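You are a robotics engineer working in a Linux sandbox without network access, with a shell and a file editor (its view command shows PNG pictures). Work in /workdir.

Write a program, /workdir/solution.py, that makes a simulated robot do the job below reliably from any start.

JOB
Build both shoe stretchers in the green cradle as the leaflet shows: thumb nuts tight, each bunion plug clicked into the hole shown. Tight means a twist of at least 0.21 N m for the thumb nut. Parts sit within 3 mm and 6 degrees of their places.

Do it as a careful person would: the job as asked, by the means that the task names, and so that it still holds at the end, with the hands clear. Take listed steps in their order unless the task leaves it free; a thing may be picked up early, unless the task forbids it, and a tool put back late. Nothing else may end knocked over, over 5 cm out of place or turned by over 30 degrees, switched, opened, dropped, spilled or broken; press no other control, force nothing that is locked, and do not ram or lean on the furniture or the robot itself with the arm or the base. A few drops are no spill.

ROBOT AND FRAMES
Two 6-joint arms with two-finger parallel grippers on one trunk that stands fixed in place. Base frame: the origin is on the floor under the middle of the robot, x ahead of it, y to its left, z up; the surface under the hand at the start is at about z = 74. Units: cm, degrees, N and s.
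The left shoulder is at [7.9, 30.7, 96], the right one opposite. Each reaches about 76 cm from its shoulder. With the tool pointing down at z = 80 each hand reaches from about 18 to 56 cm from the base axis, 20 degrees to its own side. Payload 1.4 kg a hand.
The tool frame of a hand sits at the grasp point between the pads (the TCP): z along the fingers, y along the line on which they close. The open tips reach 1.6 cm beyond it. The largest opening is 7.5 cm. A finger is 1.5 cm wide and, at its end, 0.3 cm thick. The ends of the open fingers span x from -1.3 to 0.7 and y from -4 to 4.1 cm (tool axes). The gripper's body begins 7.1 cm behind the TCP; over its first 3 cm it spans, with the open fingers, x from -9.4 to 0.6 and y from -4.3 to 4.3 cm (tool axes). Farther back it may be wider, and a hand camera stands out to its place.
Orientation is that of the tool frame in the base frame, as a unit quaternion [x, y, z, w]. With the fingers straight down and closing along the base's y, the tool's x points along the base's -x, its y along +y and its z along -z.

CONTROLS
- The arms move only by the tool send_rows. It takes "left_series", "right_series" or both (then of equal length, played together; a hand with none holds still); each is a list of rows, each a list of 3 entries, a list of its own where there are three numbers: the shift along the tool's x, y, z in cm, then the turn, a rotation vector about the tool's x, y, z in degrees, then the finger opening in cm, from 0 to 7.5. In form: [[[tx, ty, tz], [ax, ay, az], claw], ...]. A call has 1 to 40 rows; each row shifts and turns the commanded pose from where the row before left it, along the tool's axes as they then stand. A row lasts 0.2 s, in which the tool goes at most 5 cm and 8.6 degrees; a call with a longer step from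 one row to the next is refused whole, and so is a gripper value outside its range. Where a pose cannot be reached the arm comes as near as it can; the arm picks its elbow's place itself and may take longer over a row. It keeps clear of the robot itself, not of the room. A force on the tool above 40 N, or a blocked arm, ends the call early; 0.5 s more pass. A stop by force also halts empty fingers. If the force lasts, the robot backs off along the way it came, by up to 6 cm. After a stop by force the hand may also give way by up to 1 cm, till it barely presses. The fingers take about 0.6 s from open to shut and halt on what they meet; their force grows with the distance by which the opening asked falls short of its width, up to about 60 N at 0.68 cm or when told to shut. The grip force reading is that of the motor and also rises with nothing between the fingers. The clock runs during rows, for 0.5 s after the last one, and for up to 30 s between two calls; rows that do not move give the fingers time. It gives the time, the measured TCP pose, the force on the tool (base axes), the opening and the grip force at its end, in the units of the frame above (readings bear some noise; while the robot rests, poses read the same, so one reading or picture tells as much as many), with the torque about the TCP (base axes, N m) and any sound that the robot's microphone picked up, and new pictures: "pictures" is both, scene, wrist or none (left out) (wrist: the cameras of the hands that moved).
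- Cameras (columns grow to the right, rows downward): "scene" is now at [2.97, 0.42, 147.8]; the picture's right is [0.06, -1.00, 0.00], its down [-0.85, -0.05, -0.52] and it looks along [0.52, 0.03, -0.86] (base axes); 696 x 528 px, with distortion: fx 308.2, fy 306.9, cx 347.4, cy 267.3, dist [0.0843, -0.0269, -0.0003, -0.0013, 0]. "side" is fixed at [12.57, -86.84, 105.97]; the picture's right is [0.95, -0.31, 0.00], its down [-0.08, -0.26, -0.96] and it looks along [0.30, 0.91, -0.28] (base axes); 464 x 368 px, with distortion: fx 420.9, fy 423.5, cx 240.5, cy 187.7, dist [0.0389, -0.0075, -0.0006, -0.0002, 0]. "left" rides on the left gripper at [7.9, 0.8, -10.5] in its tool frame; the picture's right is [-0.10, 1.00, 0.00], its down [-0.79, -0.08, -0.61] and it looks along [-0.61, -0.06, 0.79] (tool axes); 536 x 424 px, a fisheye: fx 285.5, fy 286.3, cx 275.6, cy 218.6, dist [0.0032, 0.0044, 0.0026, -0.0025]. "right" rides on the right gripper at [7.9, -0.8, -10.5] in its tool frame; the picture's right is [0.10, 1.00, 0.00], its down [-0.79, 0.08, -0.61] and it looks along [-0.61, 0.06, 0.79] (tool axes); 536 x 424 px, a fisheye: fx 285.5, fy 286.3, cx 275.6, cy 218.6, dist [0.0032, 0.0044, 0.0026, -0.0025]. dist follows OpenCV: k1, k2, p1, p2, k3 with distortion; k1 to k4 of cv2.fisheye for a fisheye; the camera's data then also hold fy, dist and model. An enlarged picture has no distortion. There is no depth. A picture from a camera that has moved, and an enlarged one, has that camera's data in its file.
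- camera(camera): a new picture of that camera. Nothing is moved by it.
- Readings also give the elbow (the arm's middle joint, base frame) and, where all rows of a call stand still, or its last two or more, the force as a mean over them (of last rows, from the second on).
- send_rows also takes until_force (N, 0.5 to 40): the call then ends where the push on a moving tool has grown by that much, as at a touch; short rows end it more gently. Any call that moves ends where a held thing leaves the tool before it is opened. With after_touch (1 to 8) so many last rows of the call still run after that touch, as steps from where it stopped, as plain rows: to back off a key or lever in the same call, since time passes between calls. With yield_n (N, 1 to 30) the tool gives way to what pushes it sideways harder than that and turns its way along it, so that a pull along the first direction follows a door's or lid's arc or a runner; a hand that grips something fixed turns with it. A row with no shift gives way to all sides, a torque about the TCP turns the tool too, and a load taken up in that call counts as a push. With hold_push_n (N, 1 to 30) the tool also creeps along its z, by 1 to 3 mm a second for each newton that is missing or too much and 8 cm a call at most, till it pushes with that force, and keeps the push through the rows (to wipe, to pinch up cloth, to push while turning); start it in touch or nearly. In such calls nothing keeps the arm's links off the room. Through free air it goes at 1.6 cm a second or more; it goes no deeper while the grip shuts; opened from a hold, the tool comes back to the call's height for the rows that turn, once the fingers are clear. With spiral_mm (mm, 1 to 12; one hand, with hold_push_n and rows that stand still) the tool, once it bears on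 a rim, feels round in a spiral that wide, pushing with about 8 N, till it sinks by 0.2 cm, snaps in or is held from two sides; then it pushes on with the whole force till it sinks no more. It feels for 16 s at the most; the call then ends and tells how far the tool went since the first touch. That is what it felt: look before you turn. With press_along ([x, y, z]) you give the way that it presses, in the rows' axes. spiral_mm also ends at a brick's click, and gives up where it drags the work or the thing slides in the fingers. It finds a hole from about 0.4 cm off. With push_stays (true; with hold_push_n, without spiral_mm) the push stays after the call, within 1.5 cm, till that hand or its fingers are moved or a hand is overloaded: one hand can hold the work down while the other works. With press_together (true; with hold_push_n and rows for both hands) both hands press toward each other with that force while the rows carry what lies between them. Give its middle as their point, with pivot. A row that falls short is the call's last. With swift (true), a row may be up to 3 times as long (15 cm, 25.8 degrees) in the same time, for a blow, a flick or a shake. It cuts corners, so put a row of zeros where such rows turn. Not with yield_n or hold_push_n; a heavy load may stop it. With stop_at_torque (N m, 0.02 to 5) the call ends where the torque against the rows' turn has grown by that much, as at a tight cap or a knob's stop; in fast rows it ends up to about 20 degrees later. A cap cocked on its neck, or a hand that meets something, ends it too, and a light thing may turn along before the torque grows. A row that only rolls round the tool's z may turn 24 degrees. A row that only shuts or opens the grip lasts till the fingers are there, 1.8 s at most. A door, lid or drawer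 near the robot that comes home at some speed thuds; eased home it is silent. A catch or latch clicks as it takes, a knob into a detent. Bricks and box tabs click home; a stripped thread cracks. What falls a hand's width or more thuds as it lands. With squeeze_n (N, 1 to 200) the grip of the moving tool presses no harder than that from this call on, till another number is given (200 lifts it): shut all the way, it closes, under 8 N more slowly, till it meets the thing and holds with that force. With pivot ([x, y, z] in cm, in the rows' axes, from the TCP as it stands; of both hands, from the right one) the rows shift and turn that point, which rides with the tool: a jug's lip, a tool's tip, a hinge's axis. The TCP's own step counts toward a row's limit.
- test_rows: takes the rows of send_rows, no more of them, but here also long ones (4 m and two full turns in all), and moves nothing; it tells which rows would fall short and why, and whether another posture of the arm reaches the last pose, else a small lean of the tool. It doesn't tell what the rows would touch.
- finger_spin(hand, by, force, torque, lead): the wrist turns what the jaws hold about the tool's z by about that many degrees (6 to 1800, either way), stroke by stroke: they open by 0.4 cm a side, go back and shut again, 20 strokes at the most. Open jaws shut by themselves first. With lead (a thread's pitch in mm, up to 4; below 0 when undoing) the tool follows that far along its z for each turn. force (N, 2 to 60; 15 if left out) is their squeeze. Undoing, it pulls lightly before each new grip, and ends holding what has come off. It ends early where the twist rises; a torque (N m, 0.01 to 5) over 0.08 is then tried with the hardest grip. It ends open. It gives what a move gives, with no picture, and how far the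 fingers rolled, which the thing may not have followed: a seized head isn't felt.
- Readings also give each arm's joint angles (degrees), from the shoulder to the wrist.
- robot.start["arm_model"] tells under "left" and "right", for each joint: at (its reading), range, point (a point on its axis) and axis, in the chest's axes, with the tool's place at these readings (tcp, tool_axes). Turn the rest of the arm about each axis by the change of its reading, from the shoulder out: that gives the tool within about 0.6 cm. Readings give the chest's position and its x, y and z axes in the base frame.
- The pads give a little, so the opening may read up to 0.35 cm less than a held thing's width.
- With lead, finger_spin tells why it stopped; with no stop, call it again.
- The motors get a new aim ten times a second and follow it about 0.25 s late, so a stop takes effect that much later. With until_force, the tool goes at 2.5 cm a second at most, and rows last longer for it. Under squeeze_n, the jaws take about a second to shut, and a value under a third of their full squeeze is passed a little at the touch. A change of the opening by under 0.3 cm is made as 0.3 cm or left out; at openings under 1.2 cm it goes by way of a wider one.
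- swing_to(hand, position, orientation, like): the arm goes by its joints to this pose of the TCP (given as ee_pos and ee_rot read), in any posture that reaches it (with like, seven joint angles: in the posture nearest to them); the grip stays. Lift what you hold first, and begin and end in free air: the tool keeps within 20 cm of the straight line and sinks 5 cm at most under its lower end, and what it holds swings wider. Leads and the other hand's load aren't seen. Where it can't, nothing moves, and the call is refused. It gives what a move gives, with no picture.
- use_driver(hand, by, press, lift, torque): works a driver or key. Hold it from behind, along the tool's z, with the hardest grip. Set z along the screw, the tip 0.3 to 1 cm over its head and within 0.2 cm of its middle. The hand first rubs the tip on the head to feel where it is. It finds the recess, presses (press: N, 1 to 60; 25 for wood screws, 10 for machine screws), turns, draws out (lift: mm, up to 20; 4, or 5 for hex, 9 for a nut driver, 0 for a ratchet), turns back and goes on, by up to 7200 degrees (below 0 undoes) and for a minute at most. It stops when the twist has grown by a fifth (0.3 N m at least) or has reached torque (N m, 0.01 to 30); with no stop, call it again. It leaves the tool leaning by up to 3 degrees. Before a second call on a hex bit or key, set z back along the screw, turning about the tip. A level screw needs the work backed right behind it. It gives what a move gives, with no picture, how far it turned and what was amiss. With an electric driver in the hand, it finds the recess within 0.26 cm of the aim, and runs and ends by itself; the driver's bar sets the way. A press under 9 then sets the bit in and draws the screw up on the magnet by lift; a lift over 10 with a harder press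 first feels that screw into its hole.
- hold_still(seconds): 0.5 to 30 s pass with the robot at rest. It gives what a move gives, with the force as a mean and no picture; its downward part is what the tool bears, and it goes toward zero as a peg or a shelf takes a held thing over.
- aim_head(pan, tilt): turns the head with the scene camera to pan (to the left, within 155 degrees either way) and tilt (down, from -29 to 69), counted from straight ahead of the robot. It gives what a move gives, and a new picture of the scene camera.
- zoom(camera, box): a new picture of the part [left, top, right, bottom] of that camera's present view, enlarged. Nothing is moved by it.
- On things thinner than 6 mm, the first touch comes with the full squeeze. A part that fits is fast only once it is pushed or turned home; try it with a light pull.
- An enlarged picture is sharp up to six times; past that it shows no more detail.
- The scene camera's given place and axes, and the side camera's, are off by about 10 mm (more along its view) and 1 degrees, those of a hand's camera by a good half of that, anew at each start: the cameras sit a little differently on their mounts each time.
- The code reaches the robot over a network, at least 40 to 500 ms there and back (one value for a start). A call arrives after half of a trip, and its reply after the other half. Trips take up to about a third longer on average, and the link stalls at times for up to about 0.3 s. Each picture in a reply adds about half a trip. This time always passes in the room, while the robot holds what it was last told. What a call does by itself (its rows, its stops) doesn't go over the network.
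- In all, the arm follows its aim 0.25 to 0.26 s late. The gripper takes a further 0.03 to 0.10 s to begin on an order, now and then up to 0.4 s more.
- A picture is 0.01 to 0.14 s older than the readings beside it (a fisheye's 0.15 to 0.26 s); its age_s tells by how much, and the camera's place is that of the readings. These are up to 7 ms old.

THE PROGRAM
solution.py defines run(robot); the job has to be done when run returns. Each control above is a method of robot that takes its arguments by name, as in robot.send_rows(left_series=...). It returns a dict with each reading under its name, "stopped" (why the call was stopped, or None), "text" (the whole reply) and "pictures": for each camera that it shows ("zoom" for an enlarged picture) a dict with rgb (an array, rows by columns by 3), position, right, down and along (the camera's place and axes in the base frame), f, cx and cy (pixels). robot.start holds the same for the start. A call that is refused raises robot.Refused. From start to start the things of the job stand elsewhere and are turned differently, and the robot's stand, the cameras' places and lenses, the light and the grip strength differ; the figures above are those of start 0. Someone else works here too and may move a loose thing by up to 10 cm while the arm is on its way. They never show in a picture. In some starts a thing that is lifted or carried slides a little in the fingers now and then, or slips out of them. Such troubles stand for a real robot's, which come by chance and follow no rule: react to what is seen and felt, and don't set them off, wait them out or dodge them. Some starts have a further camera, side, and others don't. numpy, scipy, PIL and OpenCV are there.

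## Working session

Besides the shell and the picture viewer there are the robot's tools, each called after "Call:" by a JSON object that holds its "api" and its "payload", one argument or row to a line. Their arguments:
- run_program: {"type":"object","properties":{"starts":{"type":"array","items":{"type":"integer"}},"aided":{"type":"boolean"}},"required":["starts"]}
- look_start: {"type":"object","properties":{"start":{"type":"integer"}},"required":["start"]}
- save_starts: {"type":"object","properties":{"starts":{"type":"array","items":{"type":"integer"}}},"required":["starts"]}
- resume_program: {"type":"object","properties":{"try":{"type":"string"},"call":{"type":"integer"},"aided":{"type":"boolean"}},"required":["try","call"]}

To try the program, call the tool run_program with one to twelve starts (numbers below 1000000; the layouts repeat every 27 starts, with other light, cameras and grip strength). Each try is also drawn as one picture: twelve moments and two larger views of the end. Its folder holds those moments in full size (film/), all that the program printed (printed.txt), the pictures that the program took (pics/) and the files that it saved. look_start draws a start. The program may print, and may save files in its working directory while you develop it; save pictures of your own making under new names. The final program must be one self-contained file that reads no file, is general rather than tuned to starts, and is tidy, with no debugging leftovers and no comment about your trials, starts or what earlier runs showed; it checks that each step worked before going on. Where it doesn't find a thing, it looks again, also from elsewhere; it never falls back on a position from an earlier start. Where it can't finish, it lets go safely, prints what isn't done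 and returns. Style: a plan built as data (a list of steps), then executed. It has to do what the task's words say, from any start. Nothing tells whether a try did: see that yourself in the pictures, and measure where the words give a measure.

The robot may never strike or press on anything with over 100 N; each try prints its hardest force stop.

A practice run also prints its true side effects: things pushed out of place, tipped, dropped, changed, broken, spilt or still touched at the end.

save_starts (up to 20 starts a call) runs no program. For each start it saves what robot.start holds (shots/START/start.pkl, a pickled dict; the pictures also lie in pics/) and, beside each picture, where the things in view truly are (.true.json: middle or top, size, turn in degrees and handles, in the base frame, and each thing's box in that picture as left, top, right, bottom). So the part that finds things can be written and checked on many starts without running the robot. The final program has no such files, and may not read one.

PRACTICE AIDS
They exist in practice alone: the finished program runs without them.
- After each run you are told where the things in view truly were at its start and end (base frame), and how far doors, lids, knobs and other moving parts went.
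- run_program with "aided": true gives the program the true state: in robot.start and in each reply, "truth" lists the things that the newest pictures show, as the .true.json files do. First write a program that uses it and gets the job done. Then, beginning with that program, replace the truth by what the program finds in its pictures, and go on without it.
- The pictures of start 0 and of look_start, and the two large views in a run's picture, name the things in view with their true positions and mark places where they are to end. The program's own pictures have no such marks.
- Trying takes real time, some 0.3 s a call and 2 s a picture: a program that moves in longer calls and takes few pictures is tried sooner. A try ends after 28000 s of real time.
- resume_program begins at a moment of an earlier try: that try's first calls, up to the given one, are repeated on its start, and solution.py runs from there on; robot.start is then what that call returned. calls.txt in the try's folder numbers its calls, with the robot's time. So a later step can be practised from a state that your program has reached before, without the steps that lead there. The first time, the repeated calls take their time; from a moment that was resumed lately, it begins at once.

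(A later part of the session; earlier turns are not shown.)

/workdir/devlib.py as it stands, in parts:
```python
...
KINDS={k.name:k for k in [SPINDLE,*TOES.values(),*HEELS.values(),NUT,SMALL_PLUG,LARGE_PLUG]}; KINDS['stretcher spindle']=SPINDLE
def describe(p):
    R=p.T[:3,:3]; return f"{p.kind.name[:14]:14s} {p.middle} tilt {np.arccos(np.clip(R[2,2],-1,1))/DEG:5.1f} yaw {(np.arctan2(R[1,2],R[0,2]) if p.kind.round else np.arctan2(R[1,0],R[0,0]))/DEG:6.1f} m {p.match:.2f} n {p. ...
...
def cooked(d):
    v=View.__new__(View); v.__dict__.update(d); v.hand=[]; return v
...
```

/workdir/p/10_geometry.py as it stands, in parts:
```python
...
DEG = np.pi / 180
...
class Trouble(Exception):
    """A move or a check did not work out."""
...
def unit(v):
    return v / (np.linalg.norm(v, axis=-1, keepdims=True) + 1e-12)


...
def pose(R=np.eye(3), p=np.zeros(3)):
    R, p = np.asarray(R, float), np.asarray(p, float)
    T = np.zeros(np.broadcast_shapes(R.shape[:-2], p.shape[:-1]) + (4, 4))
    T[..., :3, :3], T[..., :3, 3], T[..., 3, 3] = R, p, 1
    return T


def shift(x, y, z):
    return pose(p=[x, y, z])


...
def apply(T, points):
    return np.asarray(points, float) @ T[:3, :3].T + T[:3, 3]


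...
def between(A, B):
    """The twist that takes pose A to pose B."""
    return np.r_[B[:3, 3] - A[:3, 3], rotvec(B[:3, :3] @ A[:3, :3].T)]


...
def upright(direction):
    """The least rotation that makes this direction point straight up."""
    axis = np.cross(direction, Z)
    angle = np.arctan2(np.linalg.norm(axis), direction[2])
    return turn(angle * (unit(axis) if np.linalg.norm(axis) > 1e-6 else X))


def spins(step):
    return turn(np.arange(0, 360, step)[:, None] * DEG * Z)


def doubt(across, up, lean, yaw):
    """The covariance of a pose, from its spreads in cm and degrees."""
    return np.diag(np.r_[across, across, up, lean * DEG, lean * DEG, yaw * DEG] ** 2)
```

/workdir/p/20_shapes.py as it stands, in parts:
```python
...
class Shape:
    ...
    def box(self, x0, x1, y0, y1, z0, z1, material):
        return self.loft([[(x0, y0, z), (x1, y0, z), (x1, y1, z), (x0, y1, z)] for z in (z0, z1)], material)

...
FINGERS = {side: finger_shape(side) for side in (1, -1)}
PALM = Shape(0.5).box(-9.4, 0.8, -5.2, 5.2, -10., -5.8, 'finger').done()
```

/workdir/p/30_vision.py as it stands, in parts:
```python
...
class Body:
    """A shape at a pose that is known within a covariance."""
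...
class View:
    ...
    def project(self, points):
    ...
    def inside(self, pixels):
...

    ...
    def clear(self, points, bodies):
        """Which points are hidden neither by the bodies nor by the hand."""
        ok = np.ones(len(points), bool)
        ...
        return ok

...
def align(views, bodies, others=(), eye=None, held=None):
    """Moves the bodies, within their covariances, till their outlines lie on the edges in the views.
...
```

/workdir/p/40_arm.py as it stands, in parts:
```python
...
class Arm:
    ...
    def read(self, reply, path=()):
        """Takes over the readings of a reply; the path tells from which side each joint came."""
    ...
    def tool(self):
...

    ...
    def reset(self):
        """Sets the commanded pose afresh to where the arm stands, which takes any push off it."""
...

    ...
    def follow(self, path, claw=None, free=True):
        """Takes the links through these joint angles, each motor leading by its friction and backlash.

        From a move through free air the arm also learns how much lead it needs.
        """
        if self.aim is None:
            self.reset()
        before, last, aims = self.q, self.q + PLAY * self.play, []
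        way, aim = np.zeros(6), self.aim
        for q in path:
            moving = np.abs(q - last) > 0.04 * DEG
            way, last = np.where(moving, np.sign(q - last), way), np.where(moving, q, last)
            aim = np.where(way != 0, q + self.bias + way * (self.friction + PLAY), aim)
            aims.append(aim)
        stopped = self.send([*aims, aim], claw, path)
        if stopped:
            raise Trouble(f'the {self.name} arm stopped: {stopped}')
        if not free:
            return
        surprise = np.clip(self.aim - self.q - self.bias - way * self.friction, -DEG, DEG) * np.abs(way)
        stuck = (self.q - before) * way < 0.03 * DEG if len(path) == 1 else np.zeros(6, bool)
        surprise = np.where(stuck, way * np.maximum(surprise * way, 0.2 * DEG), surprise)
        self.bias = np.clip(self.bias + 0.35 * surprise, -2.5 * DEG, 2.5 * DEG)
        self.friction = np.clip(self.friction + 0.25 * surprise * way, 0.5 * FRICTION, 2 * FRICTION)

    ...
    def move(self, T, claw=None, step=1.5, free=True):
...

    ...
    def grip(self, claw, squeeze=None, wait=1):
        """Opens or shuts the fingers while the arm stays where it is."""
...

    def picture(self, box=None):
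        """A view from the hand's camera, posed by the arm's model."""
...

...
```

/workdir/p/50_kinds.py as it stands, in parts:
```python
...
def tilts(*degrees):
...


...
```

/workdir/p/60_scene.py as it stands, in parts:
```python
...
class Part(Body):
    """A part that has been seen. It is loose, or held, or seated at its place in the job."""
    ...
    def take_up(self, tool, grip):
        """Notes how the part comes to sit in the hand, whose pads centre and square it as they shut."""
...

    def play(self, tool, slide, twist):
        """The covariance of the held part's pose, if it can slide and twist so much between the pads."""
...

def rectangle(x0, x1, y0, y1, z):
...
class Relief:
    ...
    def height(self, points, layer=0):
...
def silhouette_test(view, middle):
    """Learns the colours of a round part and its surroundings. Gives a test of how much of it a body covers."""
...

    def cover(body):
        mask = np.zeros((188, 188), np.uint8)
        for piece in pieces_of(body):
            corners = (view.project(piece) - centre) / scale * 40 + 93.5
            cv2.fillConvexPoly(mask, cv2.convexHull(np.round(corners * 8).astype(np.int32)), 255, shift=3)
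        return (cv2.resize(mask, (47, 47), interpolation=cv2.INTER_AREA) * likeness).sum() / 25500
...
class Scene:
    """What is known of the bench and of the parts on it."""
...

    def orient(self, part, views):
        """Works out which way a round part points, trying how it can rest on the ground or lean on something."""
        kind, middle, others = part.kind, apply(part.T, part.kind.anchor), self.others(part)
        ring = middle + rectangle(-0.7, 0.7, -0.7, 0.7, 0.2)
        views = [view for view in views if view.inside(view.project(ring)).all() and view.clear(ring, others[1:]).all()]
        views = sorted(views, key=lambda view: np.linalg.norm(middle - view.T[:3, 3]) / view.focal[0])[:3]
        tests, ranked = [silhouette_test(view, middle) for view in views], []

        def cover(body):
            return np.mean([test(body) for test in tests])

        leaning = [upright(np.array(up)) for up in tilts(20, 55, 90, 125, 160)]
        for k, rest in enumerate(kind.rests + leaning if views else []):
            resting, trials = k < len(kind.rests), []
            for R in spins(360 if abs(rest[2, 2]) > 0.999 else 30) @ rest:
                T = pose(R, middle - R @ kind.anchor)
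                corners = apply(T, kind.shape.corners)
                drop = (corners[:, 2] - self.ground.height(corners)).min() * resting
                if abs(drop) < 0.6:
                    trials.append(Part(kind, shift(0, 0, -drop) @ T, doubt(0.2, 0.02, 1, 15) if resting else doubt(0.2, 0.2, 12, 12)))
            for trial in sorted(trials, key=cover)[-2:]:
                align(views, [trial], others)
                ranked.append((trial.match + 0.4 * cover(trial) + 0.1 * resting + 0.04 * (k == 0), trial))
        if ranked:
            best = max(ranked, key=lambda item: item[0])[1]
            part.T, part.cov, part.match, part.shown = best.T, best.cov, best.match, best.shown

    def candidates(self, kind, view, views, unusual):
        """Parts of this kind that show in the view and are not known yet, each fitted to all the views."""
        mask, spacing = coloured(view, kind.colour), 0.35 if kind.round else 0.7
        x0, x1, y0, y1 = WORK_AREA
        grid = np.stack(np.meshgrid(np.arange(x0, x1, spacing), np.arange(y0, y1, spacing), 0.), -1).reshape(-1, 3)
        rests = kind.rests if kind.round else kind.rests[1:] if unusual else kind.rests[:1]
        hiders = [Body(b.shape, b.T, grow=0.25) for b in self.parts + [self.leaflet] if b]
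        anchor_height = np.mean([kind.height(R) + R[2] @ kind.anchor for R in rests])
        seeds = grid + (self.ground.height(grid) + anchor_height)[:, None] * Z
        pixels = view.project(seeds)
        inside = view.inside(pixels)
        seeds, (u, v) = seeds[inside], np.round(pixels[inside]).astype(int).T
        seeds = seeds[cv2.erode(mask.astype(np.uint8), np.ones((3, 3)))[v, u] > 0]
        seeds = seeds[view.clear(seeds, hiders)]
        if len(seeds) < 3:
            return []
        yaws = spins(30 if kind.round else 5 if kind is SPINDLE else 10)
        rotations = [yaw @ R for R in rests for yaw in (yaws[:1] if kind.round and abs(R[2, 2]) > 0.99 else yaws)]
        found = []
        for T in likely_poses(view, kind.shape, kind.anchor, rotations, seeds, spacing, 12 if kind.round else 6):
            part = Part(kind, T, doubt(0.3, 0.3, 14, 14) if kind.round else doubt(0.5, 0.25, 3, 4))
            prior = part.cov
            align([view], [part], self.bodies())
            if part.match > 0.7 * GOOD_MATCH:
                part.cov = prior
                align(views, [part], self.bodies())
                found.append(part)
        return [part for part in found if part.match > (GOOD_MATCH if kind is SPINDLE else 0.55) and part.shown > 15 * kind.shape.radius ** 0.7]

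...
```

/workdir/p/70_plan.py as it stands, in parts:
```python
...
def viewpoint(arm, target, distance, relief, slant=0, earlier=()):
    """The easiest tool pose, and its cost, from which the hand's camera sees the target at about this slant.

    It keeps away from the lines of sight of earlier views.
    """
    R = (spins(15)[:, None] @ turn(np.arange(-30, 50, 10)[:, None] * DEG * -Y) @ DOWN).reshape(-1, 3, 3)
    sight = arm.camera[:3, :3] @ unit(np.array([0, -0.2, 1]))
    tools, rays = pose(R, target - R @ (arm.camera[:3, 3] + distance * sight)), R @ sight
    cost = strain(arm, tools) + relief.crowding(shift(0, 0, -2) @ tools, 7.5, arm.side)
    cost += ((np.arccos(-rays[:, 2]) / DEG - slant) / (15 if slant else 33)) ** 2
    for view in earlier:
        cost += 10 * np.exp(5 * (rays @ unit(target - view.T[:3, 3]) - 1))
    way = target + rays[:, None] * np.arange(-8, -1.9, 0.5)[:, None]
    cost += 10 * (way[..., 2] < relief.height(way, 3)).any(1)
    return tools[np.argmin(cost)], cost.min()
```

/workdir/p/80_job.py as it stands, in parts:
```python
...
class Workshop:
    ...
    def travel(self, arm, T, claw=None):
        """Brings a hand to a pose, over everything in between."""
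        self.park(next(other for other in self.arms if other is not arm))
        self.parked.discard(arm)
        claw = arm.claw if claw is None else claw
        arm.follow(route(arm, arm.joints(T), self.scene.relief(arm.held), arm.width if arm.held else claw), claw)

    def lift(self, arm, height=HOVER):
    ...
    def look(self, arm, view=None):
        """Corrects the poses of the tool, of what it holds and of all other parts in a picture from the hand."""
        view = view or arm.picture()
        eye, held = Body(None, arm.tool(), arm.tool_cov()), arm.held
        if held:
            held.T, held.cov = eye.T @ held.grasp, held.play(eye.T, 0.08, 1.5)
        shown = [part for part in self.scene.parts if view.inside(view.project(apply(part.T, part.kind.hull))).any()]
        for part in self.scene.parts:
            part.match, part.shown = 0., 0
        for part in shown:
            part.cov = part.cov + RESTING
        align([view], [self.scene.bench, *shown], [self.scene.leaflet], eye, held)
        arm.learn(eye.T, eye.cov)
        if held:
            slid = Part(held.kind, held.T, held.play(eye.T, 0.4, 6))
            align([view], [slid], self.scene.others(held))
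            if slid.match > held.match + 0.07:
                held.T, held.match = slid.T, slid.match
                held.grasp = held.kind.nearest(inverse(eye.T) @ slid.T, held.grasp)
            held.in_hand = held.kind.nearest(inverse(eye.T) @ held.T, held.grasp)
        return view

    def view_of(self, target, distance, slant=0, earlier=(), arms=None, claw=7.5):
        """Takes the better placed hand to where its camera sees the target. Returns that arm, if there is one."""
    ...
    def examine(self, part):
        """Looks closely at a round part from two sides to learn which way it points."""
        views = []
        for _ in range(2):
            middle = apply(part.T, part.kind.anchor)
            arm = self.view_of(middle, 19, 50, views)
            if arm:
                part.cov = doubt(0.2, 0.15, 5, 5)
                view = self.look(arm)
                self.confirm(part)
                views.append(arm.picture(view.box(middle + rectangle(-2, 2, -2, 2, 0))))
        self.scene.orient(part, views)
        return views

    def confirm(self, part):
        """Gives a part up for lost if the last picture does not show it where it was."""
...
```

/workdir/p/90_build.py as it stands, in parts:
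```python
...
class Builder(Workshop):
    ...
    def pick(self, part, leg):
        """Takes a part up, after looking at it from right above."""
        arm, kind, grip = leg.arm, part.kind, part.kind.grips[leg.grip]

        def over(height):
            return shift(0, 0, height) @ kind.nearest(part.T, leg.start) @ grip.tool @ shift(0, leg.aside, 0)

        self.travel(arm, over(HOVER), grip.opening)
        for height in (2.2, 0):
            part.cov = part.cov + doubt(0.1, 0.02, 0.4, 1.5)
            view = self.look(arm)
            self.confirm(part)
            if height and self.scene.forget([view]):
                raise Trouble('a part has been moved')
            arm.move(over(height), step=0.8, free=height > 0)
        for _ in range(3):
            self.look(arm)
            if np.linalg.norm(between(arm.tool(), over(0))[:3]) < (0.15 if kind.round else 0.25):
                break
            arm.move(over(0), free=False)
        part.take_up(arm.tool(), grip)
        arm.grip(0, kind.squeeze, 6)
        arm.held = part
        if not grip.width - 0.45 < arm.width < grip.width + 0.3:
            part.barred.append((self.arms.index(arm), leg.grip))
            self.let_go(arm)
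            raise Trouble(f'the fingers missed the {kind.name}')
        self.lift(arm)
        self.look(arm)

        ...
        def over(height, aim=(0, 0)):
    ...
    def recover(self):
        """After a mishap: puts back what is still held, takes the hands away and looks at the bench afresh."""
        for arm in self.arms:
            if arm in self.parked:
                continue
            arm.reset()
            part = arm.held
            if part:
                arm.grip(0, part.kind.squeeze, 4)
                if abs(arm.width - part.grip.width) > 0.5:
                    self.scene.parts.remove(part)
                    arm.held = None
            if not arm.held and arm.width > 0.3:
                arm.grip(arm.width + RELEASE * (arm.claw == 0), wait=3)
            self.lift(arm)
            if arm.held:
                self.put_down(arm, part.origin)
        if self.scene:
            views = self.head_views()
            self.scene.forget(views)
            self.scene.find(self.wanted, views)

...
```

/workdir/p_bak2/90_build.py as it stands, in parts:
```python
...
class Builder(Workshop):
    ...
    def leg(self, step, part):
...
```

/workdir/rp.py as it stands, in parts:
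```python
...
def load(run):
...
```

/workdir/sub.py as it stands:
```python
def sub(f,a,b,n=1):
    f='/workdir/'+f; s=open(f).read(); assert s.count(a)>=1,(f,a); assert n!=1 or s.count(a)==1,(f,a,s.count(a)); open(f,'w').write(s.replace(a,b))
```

View /workdir/viz/m.png

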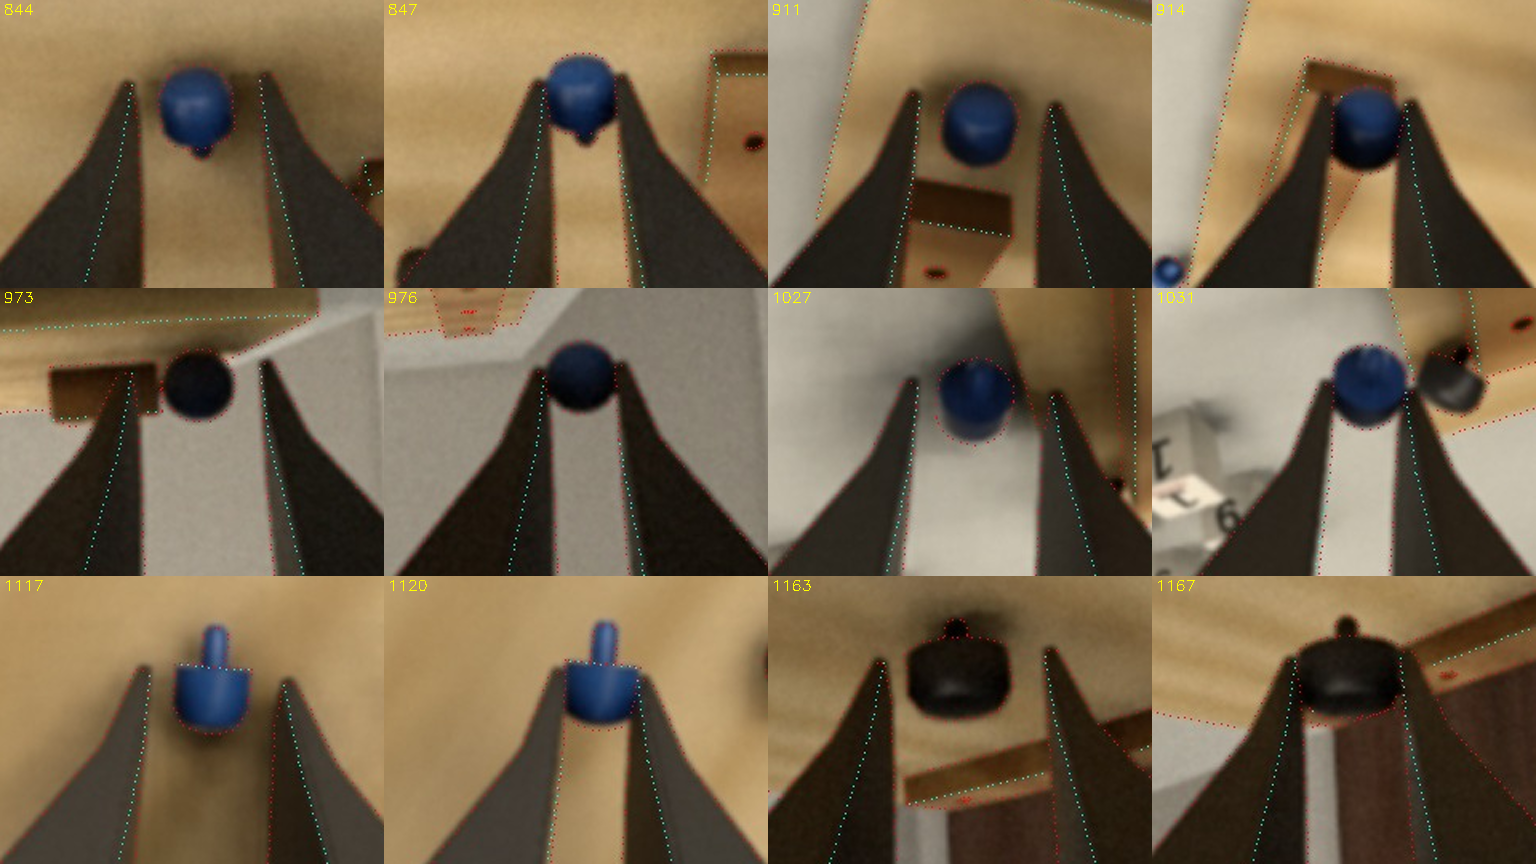

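```bash
cd /workdir && python3 - <<'E'
from sub import sub
sub('p/40_arm.py','''        if not free:
            return
''','''        if free and np.abs(self.aim - self.q - self.bias).max() > 2.4 * DEG:
            self.aim = None
        if not free or self.aim is None:
            return
''')
sub('p/80_job.py','''        claw = arm.claw if claw is None else claw
        arm.follow(''','''        claw = arm.claw if claw is None else claw
        arm.reset()
        arm.follow(''')
sub('p/80_job.py','''            if self.scene:
                arm.follow(route''','''            arm.reset()
            if self.scene:
                arm.follow(route''')
sub('p/90_build.py','''        for _ in range(3):
            self.look(arm)
            if np.linalg.norm(between(arm.tool(), over(0))[:3]) < (0.15 if kind.round else 0.25):
                break
            arm.move(over(0), free=False)
        part.take_up(arm.tool(), grip)
        arm.grip(0, kind.squeeze, 6)
        arm.held = part
''','''        for within in np.array([0.15, 0.15, 0.2, 0.3, 0.4]) + 0.1 * (not kind.round):
            self.look(arm)
            if np.linalg.norm(between(arm.tool(), over(0))[:3]) < within:
                break
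            arm.move(over(0), free=False)
        else:
            part.barred.append((self.arms.index(arm), leg.grip))
            raise Trouble(f'the hand does not get to the {kind.name}')
        arm.grip(0, kind.squeeze, 6)
        part.take_up(arm.tool(), grip)
        arm.held = part
''')
sub('p/80_job.py','''            slid = Part(held.kind, held.T, held.play(eye.T, 0.4, 6))
''','''            outward = eye.T[:3, 2] - Z
            outward = np.r_[unit(outward - eye.T[:3, 1] * (outward @ eye.T[:3, 1])), 0, 0, 0]
            slid = Part(held.kind, held.T, held.play(eye.T, 0.06 if held.kind.round else 0.3, 6) + 0.16 * np.outer(outward, outward))
''')
sub('p/60_scene.py','''        def cover(body):
            return np.mean([test(body) for test in tests])

''','''        def fit(trial):
            scores = []
            for view, cover in zip(views[::-1], tests[::-1]):
                trial.cov = trial.cov + doubt(0.13, 0, 0, 0)
                align([view], [trial], others)
                scores.append((trial.match, cover(trial)))
            trial.match, cover = np.mean(scores, 0)
            return trial.match + 0.4 * cover

''')
sub('p/60_scene.py','''            for trial in sorted(trials, key=cover)[-2:]:
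                align(views, [trial], others)
                ranked.append((trial.match + 0.4 * cover(trial) + 0.1 * resting + 0.04 * (k == 0), trial))
''','''            for trial in sorted(trials, key=lambda trial: sum(cover(trial) for cover in tests))[-3:]:
                ranked.append((fit(trial) + 0.1 * resting + 0.04 * (k == 0), trial))
''')
E
cat > t26.py <<'E'
exec(open('devlib.py').read())
SH={**KINDS,**{n+'/s':k.shape for n,k in KINDS.items()},'palm':PALM,'f1':FINGERS[1],'f2':FINGERS[-1]}
ims=[]
for f in sys.argv[1:]:
  for r in pickle.load(open(f,'rb')):
    views=[cooked(v) for v in r['views']]
    for v,h in zip(views,r['hands']): v.hand=[Body(SH[n],T,None,g) for n,T,g in h]
    sc=Scene(np.eye(4)); sc.parts=[Part(KINDS[n],T,None) for n,T,s in r['others']]
    out=[]; t0=time.time()
    for rep in range(2):
        p=Part(KINDS[r['kind']],r['T'],r['cov']); sc.orient(p,views)
        out.append(f"{np.arccos(np.clip(p.T[:3,2]@r['out'][:3,2],-1,1))/DEG:5.1f} {np.linalg.norm(p.T[:3,3]-r['out'][:3,3]):.2f} m{p.match:.2f}")
    print(r['n'],describe(p),'| was',f"{r['match']:.2f} |",' | '.join(out),f'{(time.time()-t0)/2:.1f}s',flush=True)
E
python3 t26.py ex_038_start12.pkl > r1a.txt & python3 t26.py ex_034_start9.pkl > r1b.txt; wait; cat r1a.txt r1b.txt
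```

```text
510 thumb nut      [-16.51  24.37   0.9 ] tilt   0.5 yaw -129.8 m 0.71 n 138 | was 0.55 |   0.5 0.16 m0.71 |   0.5 0.16 m0.71 4.9s
661 thumb nut      [-16.84 -26.31   0.91] tilt   0.3 yaw -158.9 m 0.83 n 142 | was 0.66 |   0.9 0.05 m0.83 |   0.9 0.05 m0.83 5.4s
689 thumb nut      [-16.78 -26.2    0.92] tilt   0.4 yaw  -36.7 m 0.83 n 139 | was 0.55 |   0.4 0.04 m0.83 |   0.4 0.04 m0.83 3.6s
834 small bunion p [-13.25  35.04   0.8 ] tilt  90.7 yaw -176.6 m 0.73 n 72 | was 0.53 |   3.1 0.19 m0.73 |   3.2 0.19 m0.73 1.4s
859 small bunion p [-7.88 22.53  0.79] tilt  90.5 yaw  105.0 m 0.75 n 69 | was 0.65 |   1.8 0.07 m0.75 |   2.0 0.07 m0.75 1.4s
905 small bunion p [-14.51 -41.01   0.8 ] tilt  90.9 yaw -171.8 m 0.65 n 87 | was 0.61 |   1.9 0.12 m0.65 |   1.9 0.12 m0.65 1.5s
926 small bunion p [-10.42 -16.54   0.79] tilt  90.7 yaw -153.6 m 0.73 n 74 | was 0.65 |   1.7 0.13 m0.73 |   1.9 0.13 m0.73 1.5s
967 small bunion p [-13.39  42.53   0.8 ] tilt  91.0 yaw -167.4 m 0.73 n 73 | was 0.64 |   1.1 0.14 m0.73 |   1.1 0.14 m0.73 1.5s
1017 small bunion p [  4.53 -44.9   -0.07] tilt  90.4 yaw  -18.4 m 0.61 n 118 | was 0.54 | 176.5 0.94 m0.61 | 176.6 0.94 m0.61 1.4s
1043 small bunion p [ -7.74 -34.27   0.56] tilt  16.4 yaw -107.4 m 0.79 n 66 | was 0.41 | 104.6 0.78 m0.79 | 104.7 0.78 m0.79 1.4s
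1088 small bunion p [ -7.19 -34.74   0.79] tilt  90.8 yaw  -54.5 m 0.67 n 73 | was 0.63 |   0.6 0.08 m0.67 |   1.0 0.08 m0.67 2.1s
1109 small bunion p [ -7.25 -28.77   0.79] tilt  90.8 yaw  119.3 m 0.72 n 83 | was 0.59 |   0.8 0.14 m0.72 |   0.8 0.14 m0.72 2.0s
1153 large bunion p [-2.68 28.98  1.1 ] tilt   0.6 yaw   59.8 m 0.76 n 87 | was 0.74 |   0.5 0.09 m0.76 |   0.5 0.09 m0.76 3.4s
1391 large bunion p [-2.96 28.76  1.1 ] tilt   0.6 yaw   58.1 m 0.78 n 87 | was 0.76 |   0.6 0.10 m0.78 |   0.6 0.10 m0.78 2.2s
1471 large bunion p [-12.26 -32.44   1.1 ] tilt   0.1 yaw  -93.0 m 0.78 n 87 | was 0.56 |   0.5 0.04 m0.78 |   0.5 0.04 m0.78 1.6s
1540 large bunion p [ 11.81 -42.63   0.87] tilt  45.0 yaw  -66.4 m 0.61 n 99 | was 0.59 |   2.1 0.28 m0.61 |   1.8 0.25 m0.61 1.7s
357 thumb nut      [-10.17  24.71   0.91] tilt   0.3 yaw -115.9 m 0.83 n 133 | was 0.82 |   0.3 0.06 m0.83 |   0.2 0.06 m0.83 4.7s
490 thumb nut      [-11.02 -36.81   0.9 ] tilt   0.2 yaw  -40.6 m 0.80 n 147 | was 0.58 |   0.2 0.02 m0.80 |   0.1 0.02 m0.80 5.9s
624 small bunion p [-3.9  31.53  0.8 ] tilt  90.5 yaw -165.6 m 0.72 n 106 | was 0.60 |   2.3 0.04 m0.72 |   2.2 0.04 m0.72 2.0s
873 small bunion p [-3.11 32.51  0.8 ] tilt  91.1 yaw -171.3 m 0.69 n 71 | was 0.46 |   0.9 0.28 m0.69 |   0.9 0.28 m0.69 1.7s
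922 small bunion p [ -1.38 -49.96  -0.07] tilt  90.1 yaw    0.5 m 0.59 n 94 | was 0.57 |   3.6 0.04 m0.59 |   3.6 0.04 m0.59 1.6s
943 small bunion p [ -7.55 -31.46   0.79] tilt  90.5 yaw  105.5 m 0.69 n 77 | was 0.61 |   2.5 0.06 m0.69 |   2.6 0.06 m0.69 1.6s
982 small bunion p [ 16.45 -33.27   0.79] tilt  90.5 yaw -155.0 m 0.77 n 79 | was 0.62 |   1.5 0.07 m0.77 |   1.5 0.07 m0.77 1.5s
1008 small bunion p [ -4.37 -16.42   0.79] tilt  90.5 yaw  179.9 m 0.74 n 76 | was 0.62 |   3.2 0.12 m0.74 |   3.2 0.12 m0.74 1.6s
1060 small bunion p [-19.38  27.65  -0.07] tilt  90.6 yaw  -24.5 m 0.67 n 74 | was 0.49 |   0.4 0.17 m0.67 |   0.4 0.17 m0.67 1.5s
1086 small bunion p [ -1.2  -16.39   0.79] tilt  90.5 yaw -135.0 m 0.75 n 70 | was 0.72 |   0.3 0.09 m0.75 |   0.4 0.09 m0.75 1.3s
1144 large bunion p [-15.87 -43.39   1.1 ] tilt   0.5 yaw  -67.5 m 0.74 n 93 | was 0.62 |   0.7 0.12 m0.74 |   0.7 0.12 m0.74 2.5s
1191 large bunion p [ 5.19 45.2   0.28] tilt   1.2 yaw    5.7 m 0.64 n 92 | was 0.62 |   0.7 0.09 m0.64 |   0.7 0.08 m0.64 2.6s
1249 large bunion p [ 13.09 -40.53   1.08] tilt   1.4 yaw   70.5 m 0.78 n 94 | was 0.67 |   1.3 0.09 m0.78 |   1.3 0.09 m0.78 3.8s
```

```bash
cd /workdir && python3 - <<'E'
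import cv2,numpy as np
a=[cv2.imread(f'/workdir/runs/038_start12/v/{n}x.jpg') for n in (1017,1540)]
cv2.imwrite('/workdir/viz/m.png',np.hstack(a))
E
```

```text
(no output)
```

View /workdir/viz/m.png

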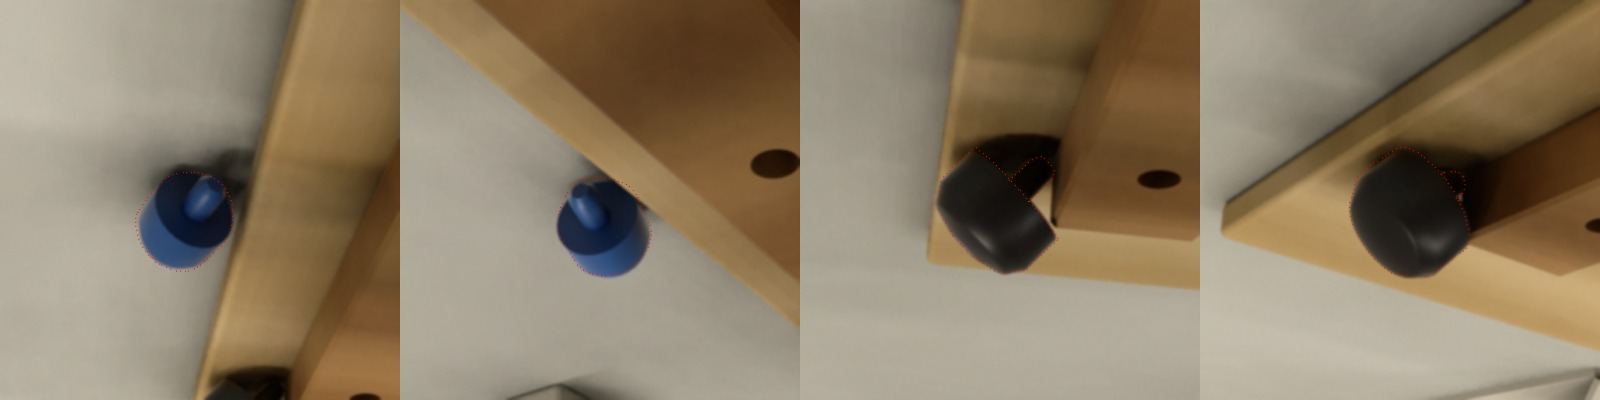

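```bash
cd /workdir && python3 - <<'E'
from sub import sub
import re
s=open('p/60_scene.py').read()
a=s.index('    def orient('); b=s.index('    def candidates(')
s=s[:a]+'''    def orient(self, part, views):
        """Works out which way a round part points, trying how it can rest on the ground or lean on something.

        Returns by how much the answer beats the best one that differs from it.
        """
        kind, middle, others = part.kind, apply(part.T, part.kind.anchor), self.others(part)
        ring = middle + rectangle(-0.7, 0.7, -0.7, 0.7, 0.2)
        views = [view for view in views if view.inside(view.project(ring)).all() and view.clear(ring, others[1:]).all()]
        views = sorted(views, key=lambda view: -np.linalg.norm(middle - view.T[:3, 3]) / view.focal[0])[-4:]
        tests, ranked = [silhouette_test(view, middle) for view in views], []

        def gap(T):
            corners = apply(T, kind.shape.corners)
            return (corners[:, 2] - self.ground.height(corners)).min()

        def fit(trial):
            scores = []
            for view, cover in zip(views, tests):
                trial.cov = trial.cov + doubt(0.13, 0, 0, 0)
                align([view], [trial], others)
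                scores.append((trial.match, cover(trial)))
            trial.match, covered = np.mean(scores, 0)
            return trial.match + 0.4 * covered - np.clip(0.6 * abs(gap(trial.T)) - 0.1, 0, 0.25)

        leaning = [upright(np.array(up)) for up in tilts(20, 55, 90, 125, 160)]
        for k, rest in enumerate(kind.rests + leaning if views else []):
            resting, trials = k < len(kind.rests), []
            for R in spins(360 if abs(rest[2, 2]) > 0.999 else 30) @ rest:
                T = pose(R, middle - R @ kind.anchor)
                if not resting:
                    trials.append(Part(kind, T, doubt(0.2, 0.2, 12, 12)))
                elif abs(gap(T)) < 0.6:
                    trials.append(Part(kind, shift(0, 0, -gap(T)) @ T, doubt(0.2, 0.02, 1, 15)))
            trials.sort(key=lambda trial: -sum(cover(trial) for cover in tests))
            ranked += [(fit(trial) + 0.1 * resting + 0.04 * (k == 0), trial) for trial in trials[:12 if resting else 2]]
        if not ranked:
            return 0
        score, best = max(ranked, key=lambda item: item[0])
        part.T, part.cov, part.match, part.shown = best.T, best.cov, best.match, best.shown
        return score - max([other for other, trial in ranked if trial.T[:3, 2] @ best.T[:3, 2] < 0.9], default=0)

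'''+s[b:]
open('p/60_scene.py','w').write(s)
sub('p/70_plan.py','''        cost += 10 * np.exp(5 * (rays @ unit(target - view.T[:3, 3]) - 1))
''','''        before = unit(target - view.T[:3, 3])
        cost += 10 * np.exp(5 * (rays @ before - 1)) + 5 * (rays[:, :2] @ before[:2]) ** 2
''')
sub('p/70_plan.py','It keeps away from the lines of sight of earlier views.','It looks across the lines of sight of earlier views.')
sub('p/80_job.py','''        """Looks closely at a round part from two sides to learn which way it points."""
        views = []
        for _ in range(2):
            middle = apply(part.T, part.kind.anchor)
            arm = self.view_of(middle, 19, 50, views)
            if arm:
                part.cov = doubt(0.2, 0.15, 5, 5)
                view = self.look(arm)
                self.confirm(part)
                views.append(arm.picture(view.box(middle + rectangle(-2, 2, -2, 2, 0))))
        self.scene.orient(part, views)
        return views
''','''        """Looks closely at a round part from several sides, till it is clear which way it points."""
        views = []
        for _ in range(4):
            middle = apply(part.T, part.kind.anchor)
            arm = self.view_of(middle, 19, 50, views)
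            if not arm:
                break
            part.cov = doubt(0.25, 0.1, 5, 5)
            views.append(arm.picture(self.look(arm).box(middle + rectangle(-2, 2, -2, 2, 0))))
            if len(views) > 1 and self.scene.orient(part, views) > 0.08:
                break
        self.confirm(part)
        return views
''')
E
sed -i 's/p=Part(KINDS\[r\[.kind.\]\],r\[.T.\],r\[.cov.\]); sc.orient(p,views)/p=Part(KINDS[r["kind"]],r["T"],r["cov"]); mg=sc.orient(p,views)/; s/m{p.match:.2f}")/m{p.match:.2f} mg {mg:.2f}")/; s/for rep in range(2)/for rep in range(1)/; s/(time.time()-t0)\/2/(time.time()-t0)/' t26.py
python3 t26.py ex_038_start12.pkl > r1a.txt & python3 t26.py ex_034_start9.pkl > r1b.txt; wait; cat r1a.txt r1b.txt
```

```text
510 thumb nut      [-16.51  24.37   0.9 ] tilt   0.5 yaw -128.7 m 0.71 n 138 | was 0.55 |   0.5 0.16 m0.71 mg 0.49 7.4s
661 thumb nut      [-16.84 -26.31   0.91] tilt   0.3 yaw -158.9 m 0.83 n 142 | was 0.66 |   0.9 0.04 m0.83 mg 0.66 7.6s
689 thumb nut      [-16.78 -26.2    0.92] tilt   0.4 yaw  -37.4 m 0.83 n 139 | was 0.55 |   0.4 0.04 m0.83 mg 0.59 5.1s
834 small bunion p [-13.25  35.04   0.8 ] tilt  90.6 yaw -176.6 m 0.73 n 72 | was 0.53 |   3.1 0.19 m0.73 mg 0.40 2.6s
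859 small bunion p [-7.88 22.53  0.79] tilt  90.5 yaw  105.0 m 0.75 n 69 | was 0.65 |   2.0 0.07 m0.75 mg 0.18 2.6s
905 small bunion p [-14.51 -41.01   0.8 ] tilt  90.8 yaw -171.9 m 0.65 n 87 | was 0.61 |   2.0 0.12 m0.65 mg 0.37 2.8s
926 small bunion p [-10.42 -16.54   0.79] tilt  90.7 yaw -153.7 m 0.73 n 74 | was 0.65 |   1.8 0.13 m0.73 mg 0.38 2.6s
967 small bunion p [-13.38  42.53   0.79] tilt  91.0 yaw -167.1 m 0.73 n 73 | was 0.64 |   1.1 0.14 m0.73 mg 0.41 2.2s
1017 small bunion p [  4.52 -44.9   -0.07] tilt  90.4 yaw  -18.3 m 0.61 n 119 | was 0.54 | 176.5 0.94 m0.61 mg 0.04 2.6s
1043 small bunion p [ -7.8  -34.16   0.79] tilt  90.3 yaw  -75.0 m 0.74 n 115 | was 0.41 | 169.1 0.86 m0.74 mg 0.19 2.8s
1088 small bunion p [ -7.19 -34.74   0.79] tilt  90.8 yaw  -54.7 m 0.67 n 73 | was 0.63 |   0.8 0.08 m0.67 mg 0.16 3.7s
1109 small bunion p [ -7.25 -28.77   0.8 ] tilt  90.9 yaw  119.2 m 0.73 n 83 | was 0.59 |   0.8 0.14 m0.73 mg 0.35 3.4s
1153 large bunion p [-2.68 28.98  1.1 ] tilt   0.7 yaw   59.9 m 0.76 n 87 | was 0.74 |   0.5 0.09 m0.76 mg 0.08 5.4s
1391 large bunion p [-2.96 28.76  1.1 ] tilt   0.6 yaw   62.2 m 0.78 n 87 | was 0.76 |   0.6 0.10 m0.78 mg 0.09 4.9s
1471 large bunion p [-12.26 -32.44   1.1 ] tilt   0.1 yaw  -89.2 m 0.78 n 87 | was 0.56 |   0.5 0.04 m0.78 mg 0.18 3.1s
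1540 large bunion p [ 11.82 -42.62   0.87] tilt  45.0 yaw  -66.2 m 0.61 n 100 | was 0.59 |   1.9 0.26 m0.61 mg 0.16 1.8s
357 thumb nut      [-10.17  24.71   0.91] tilt   0.3 yaw -118.5 m 0.83 n 133 | was 0.82 |   0.3 0.06 m0.83 mg 0.54 7.1s
490 thumb nut      [-11.02 -36.81   0.9 ] tilt   0.3 yaw  -36.4 m 0.80 n 147 | was 0.58 |   0.2 0.02 m0.80 mg 0.65 7.9s
624 small bunion p [-3.9  31.54  0.8 ] tilt  90.7 yaw -166.3 m 0.72 n 106 | was 0.60 |   1.6 0.04 m0.72 mg 0.41 3.5s
873 small bunion p [-3.11 32.51  0.8 ] tilt  91.1 yaw -171.3 m 0.69 n 71 | was 0.46 |   0.9 0.28 m0.69 mg 0.31 3.1s
922 small bunion p [ -1.38 -49.96  -0.07] tilt  90.1 yaw    0.6 m 0.60 n 94 | was 0.57 |   3.5 0.04 m0.60 mg 0.40 2.9s
943 small bunion p [ -7.55 -31.46   0.79] tilt  90.5 yaw  105.5 m 0.69 n 77 | was 0.61 |   2.6 0.06 m0.69 mg 0.22 3.0s
982 small bunion p [ 16.44 -33.26   0.79] tilt  90.6 yaw -153.9 m 0.77 n 79 | was 0.62 |   1.7 0.07 m0.77 mg 0.33 2.7s
1008 small bunion p [ -4.37 -16.42   0.79] tilt  90.5 yaw  179.9 m 0.74 n 76 | was 0.62 |   3.2 0.11 m0.74 mg 0.35 2.4s
1060 small bunion p [-19.38  27.65  -0.07] tilt  90.6 yaw  -24.3 m 0.67 n 74 | was 0.49 |   0.6 0.17 m0.67 mg 0.20 2.6s
1086 small bunion p [ -1.2  -16.39   0.79] tilt  90.5 yaw -135.0 m 0.75 n 70 | was 0.72 |   0.4 0.09 m0.75 mg 0.32 2.6s
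1144 large bunion p [-15.87 -43.39   1.1 ] tilt   0.6 yaw  -77.6 m 0.74 n 93 | was 0.62 |   0.7 0.13 m0.74 mg 0.17 4.8s
1191 large bunion p [ 5.2  45.2   0.28] tilt   1.2 yaw   11.5 m 0.64 n 92 | was 0.62 |   0.6 0.09 m0.64 mg 0.06 4.7s
1249 large bunion p [ 13.09 -40.53   1.08] tilt   1.5 yaw   68.9 m 0.78 n 94 | was 0.67 |   1.3 0.09 m0.78 mg 0.15 6.7s
```

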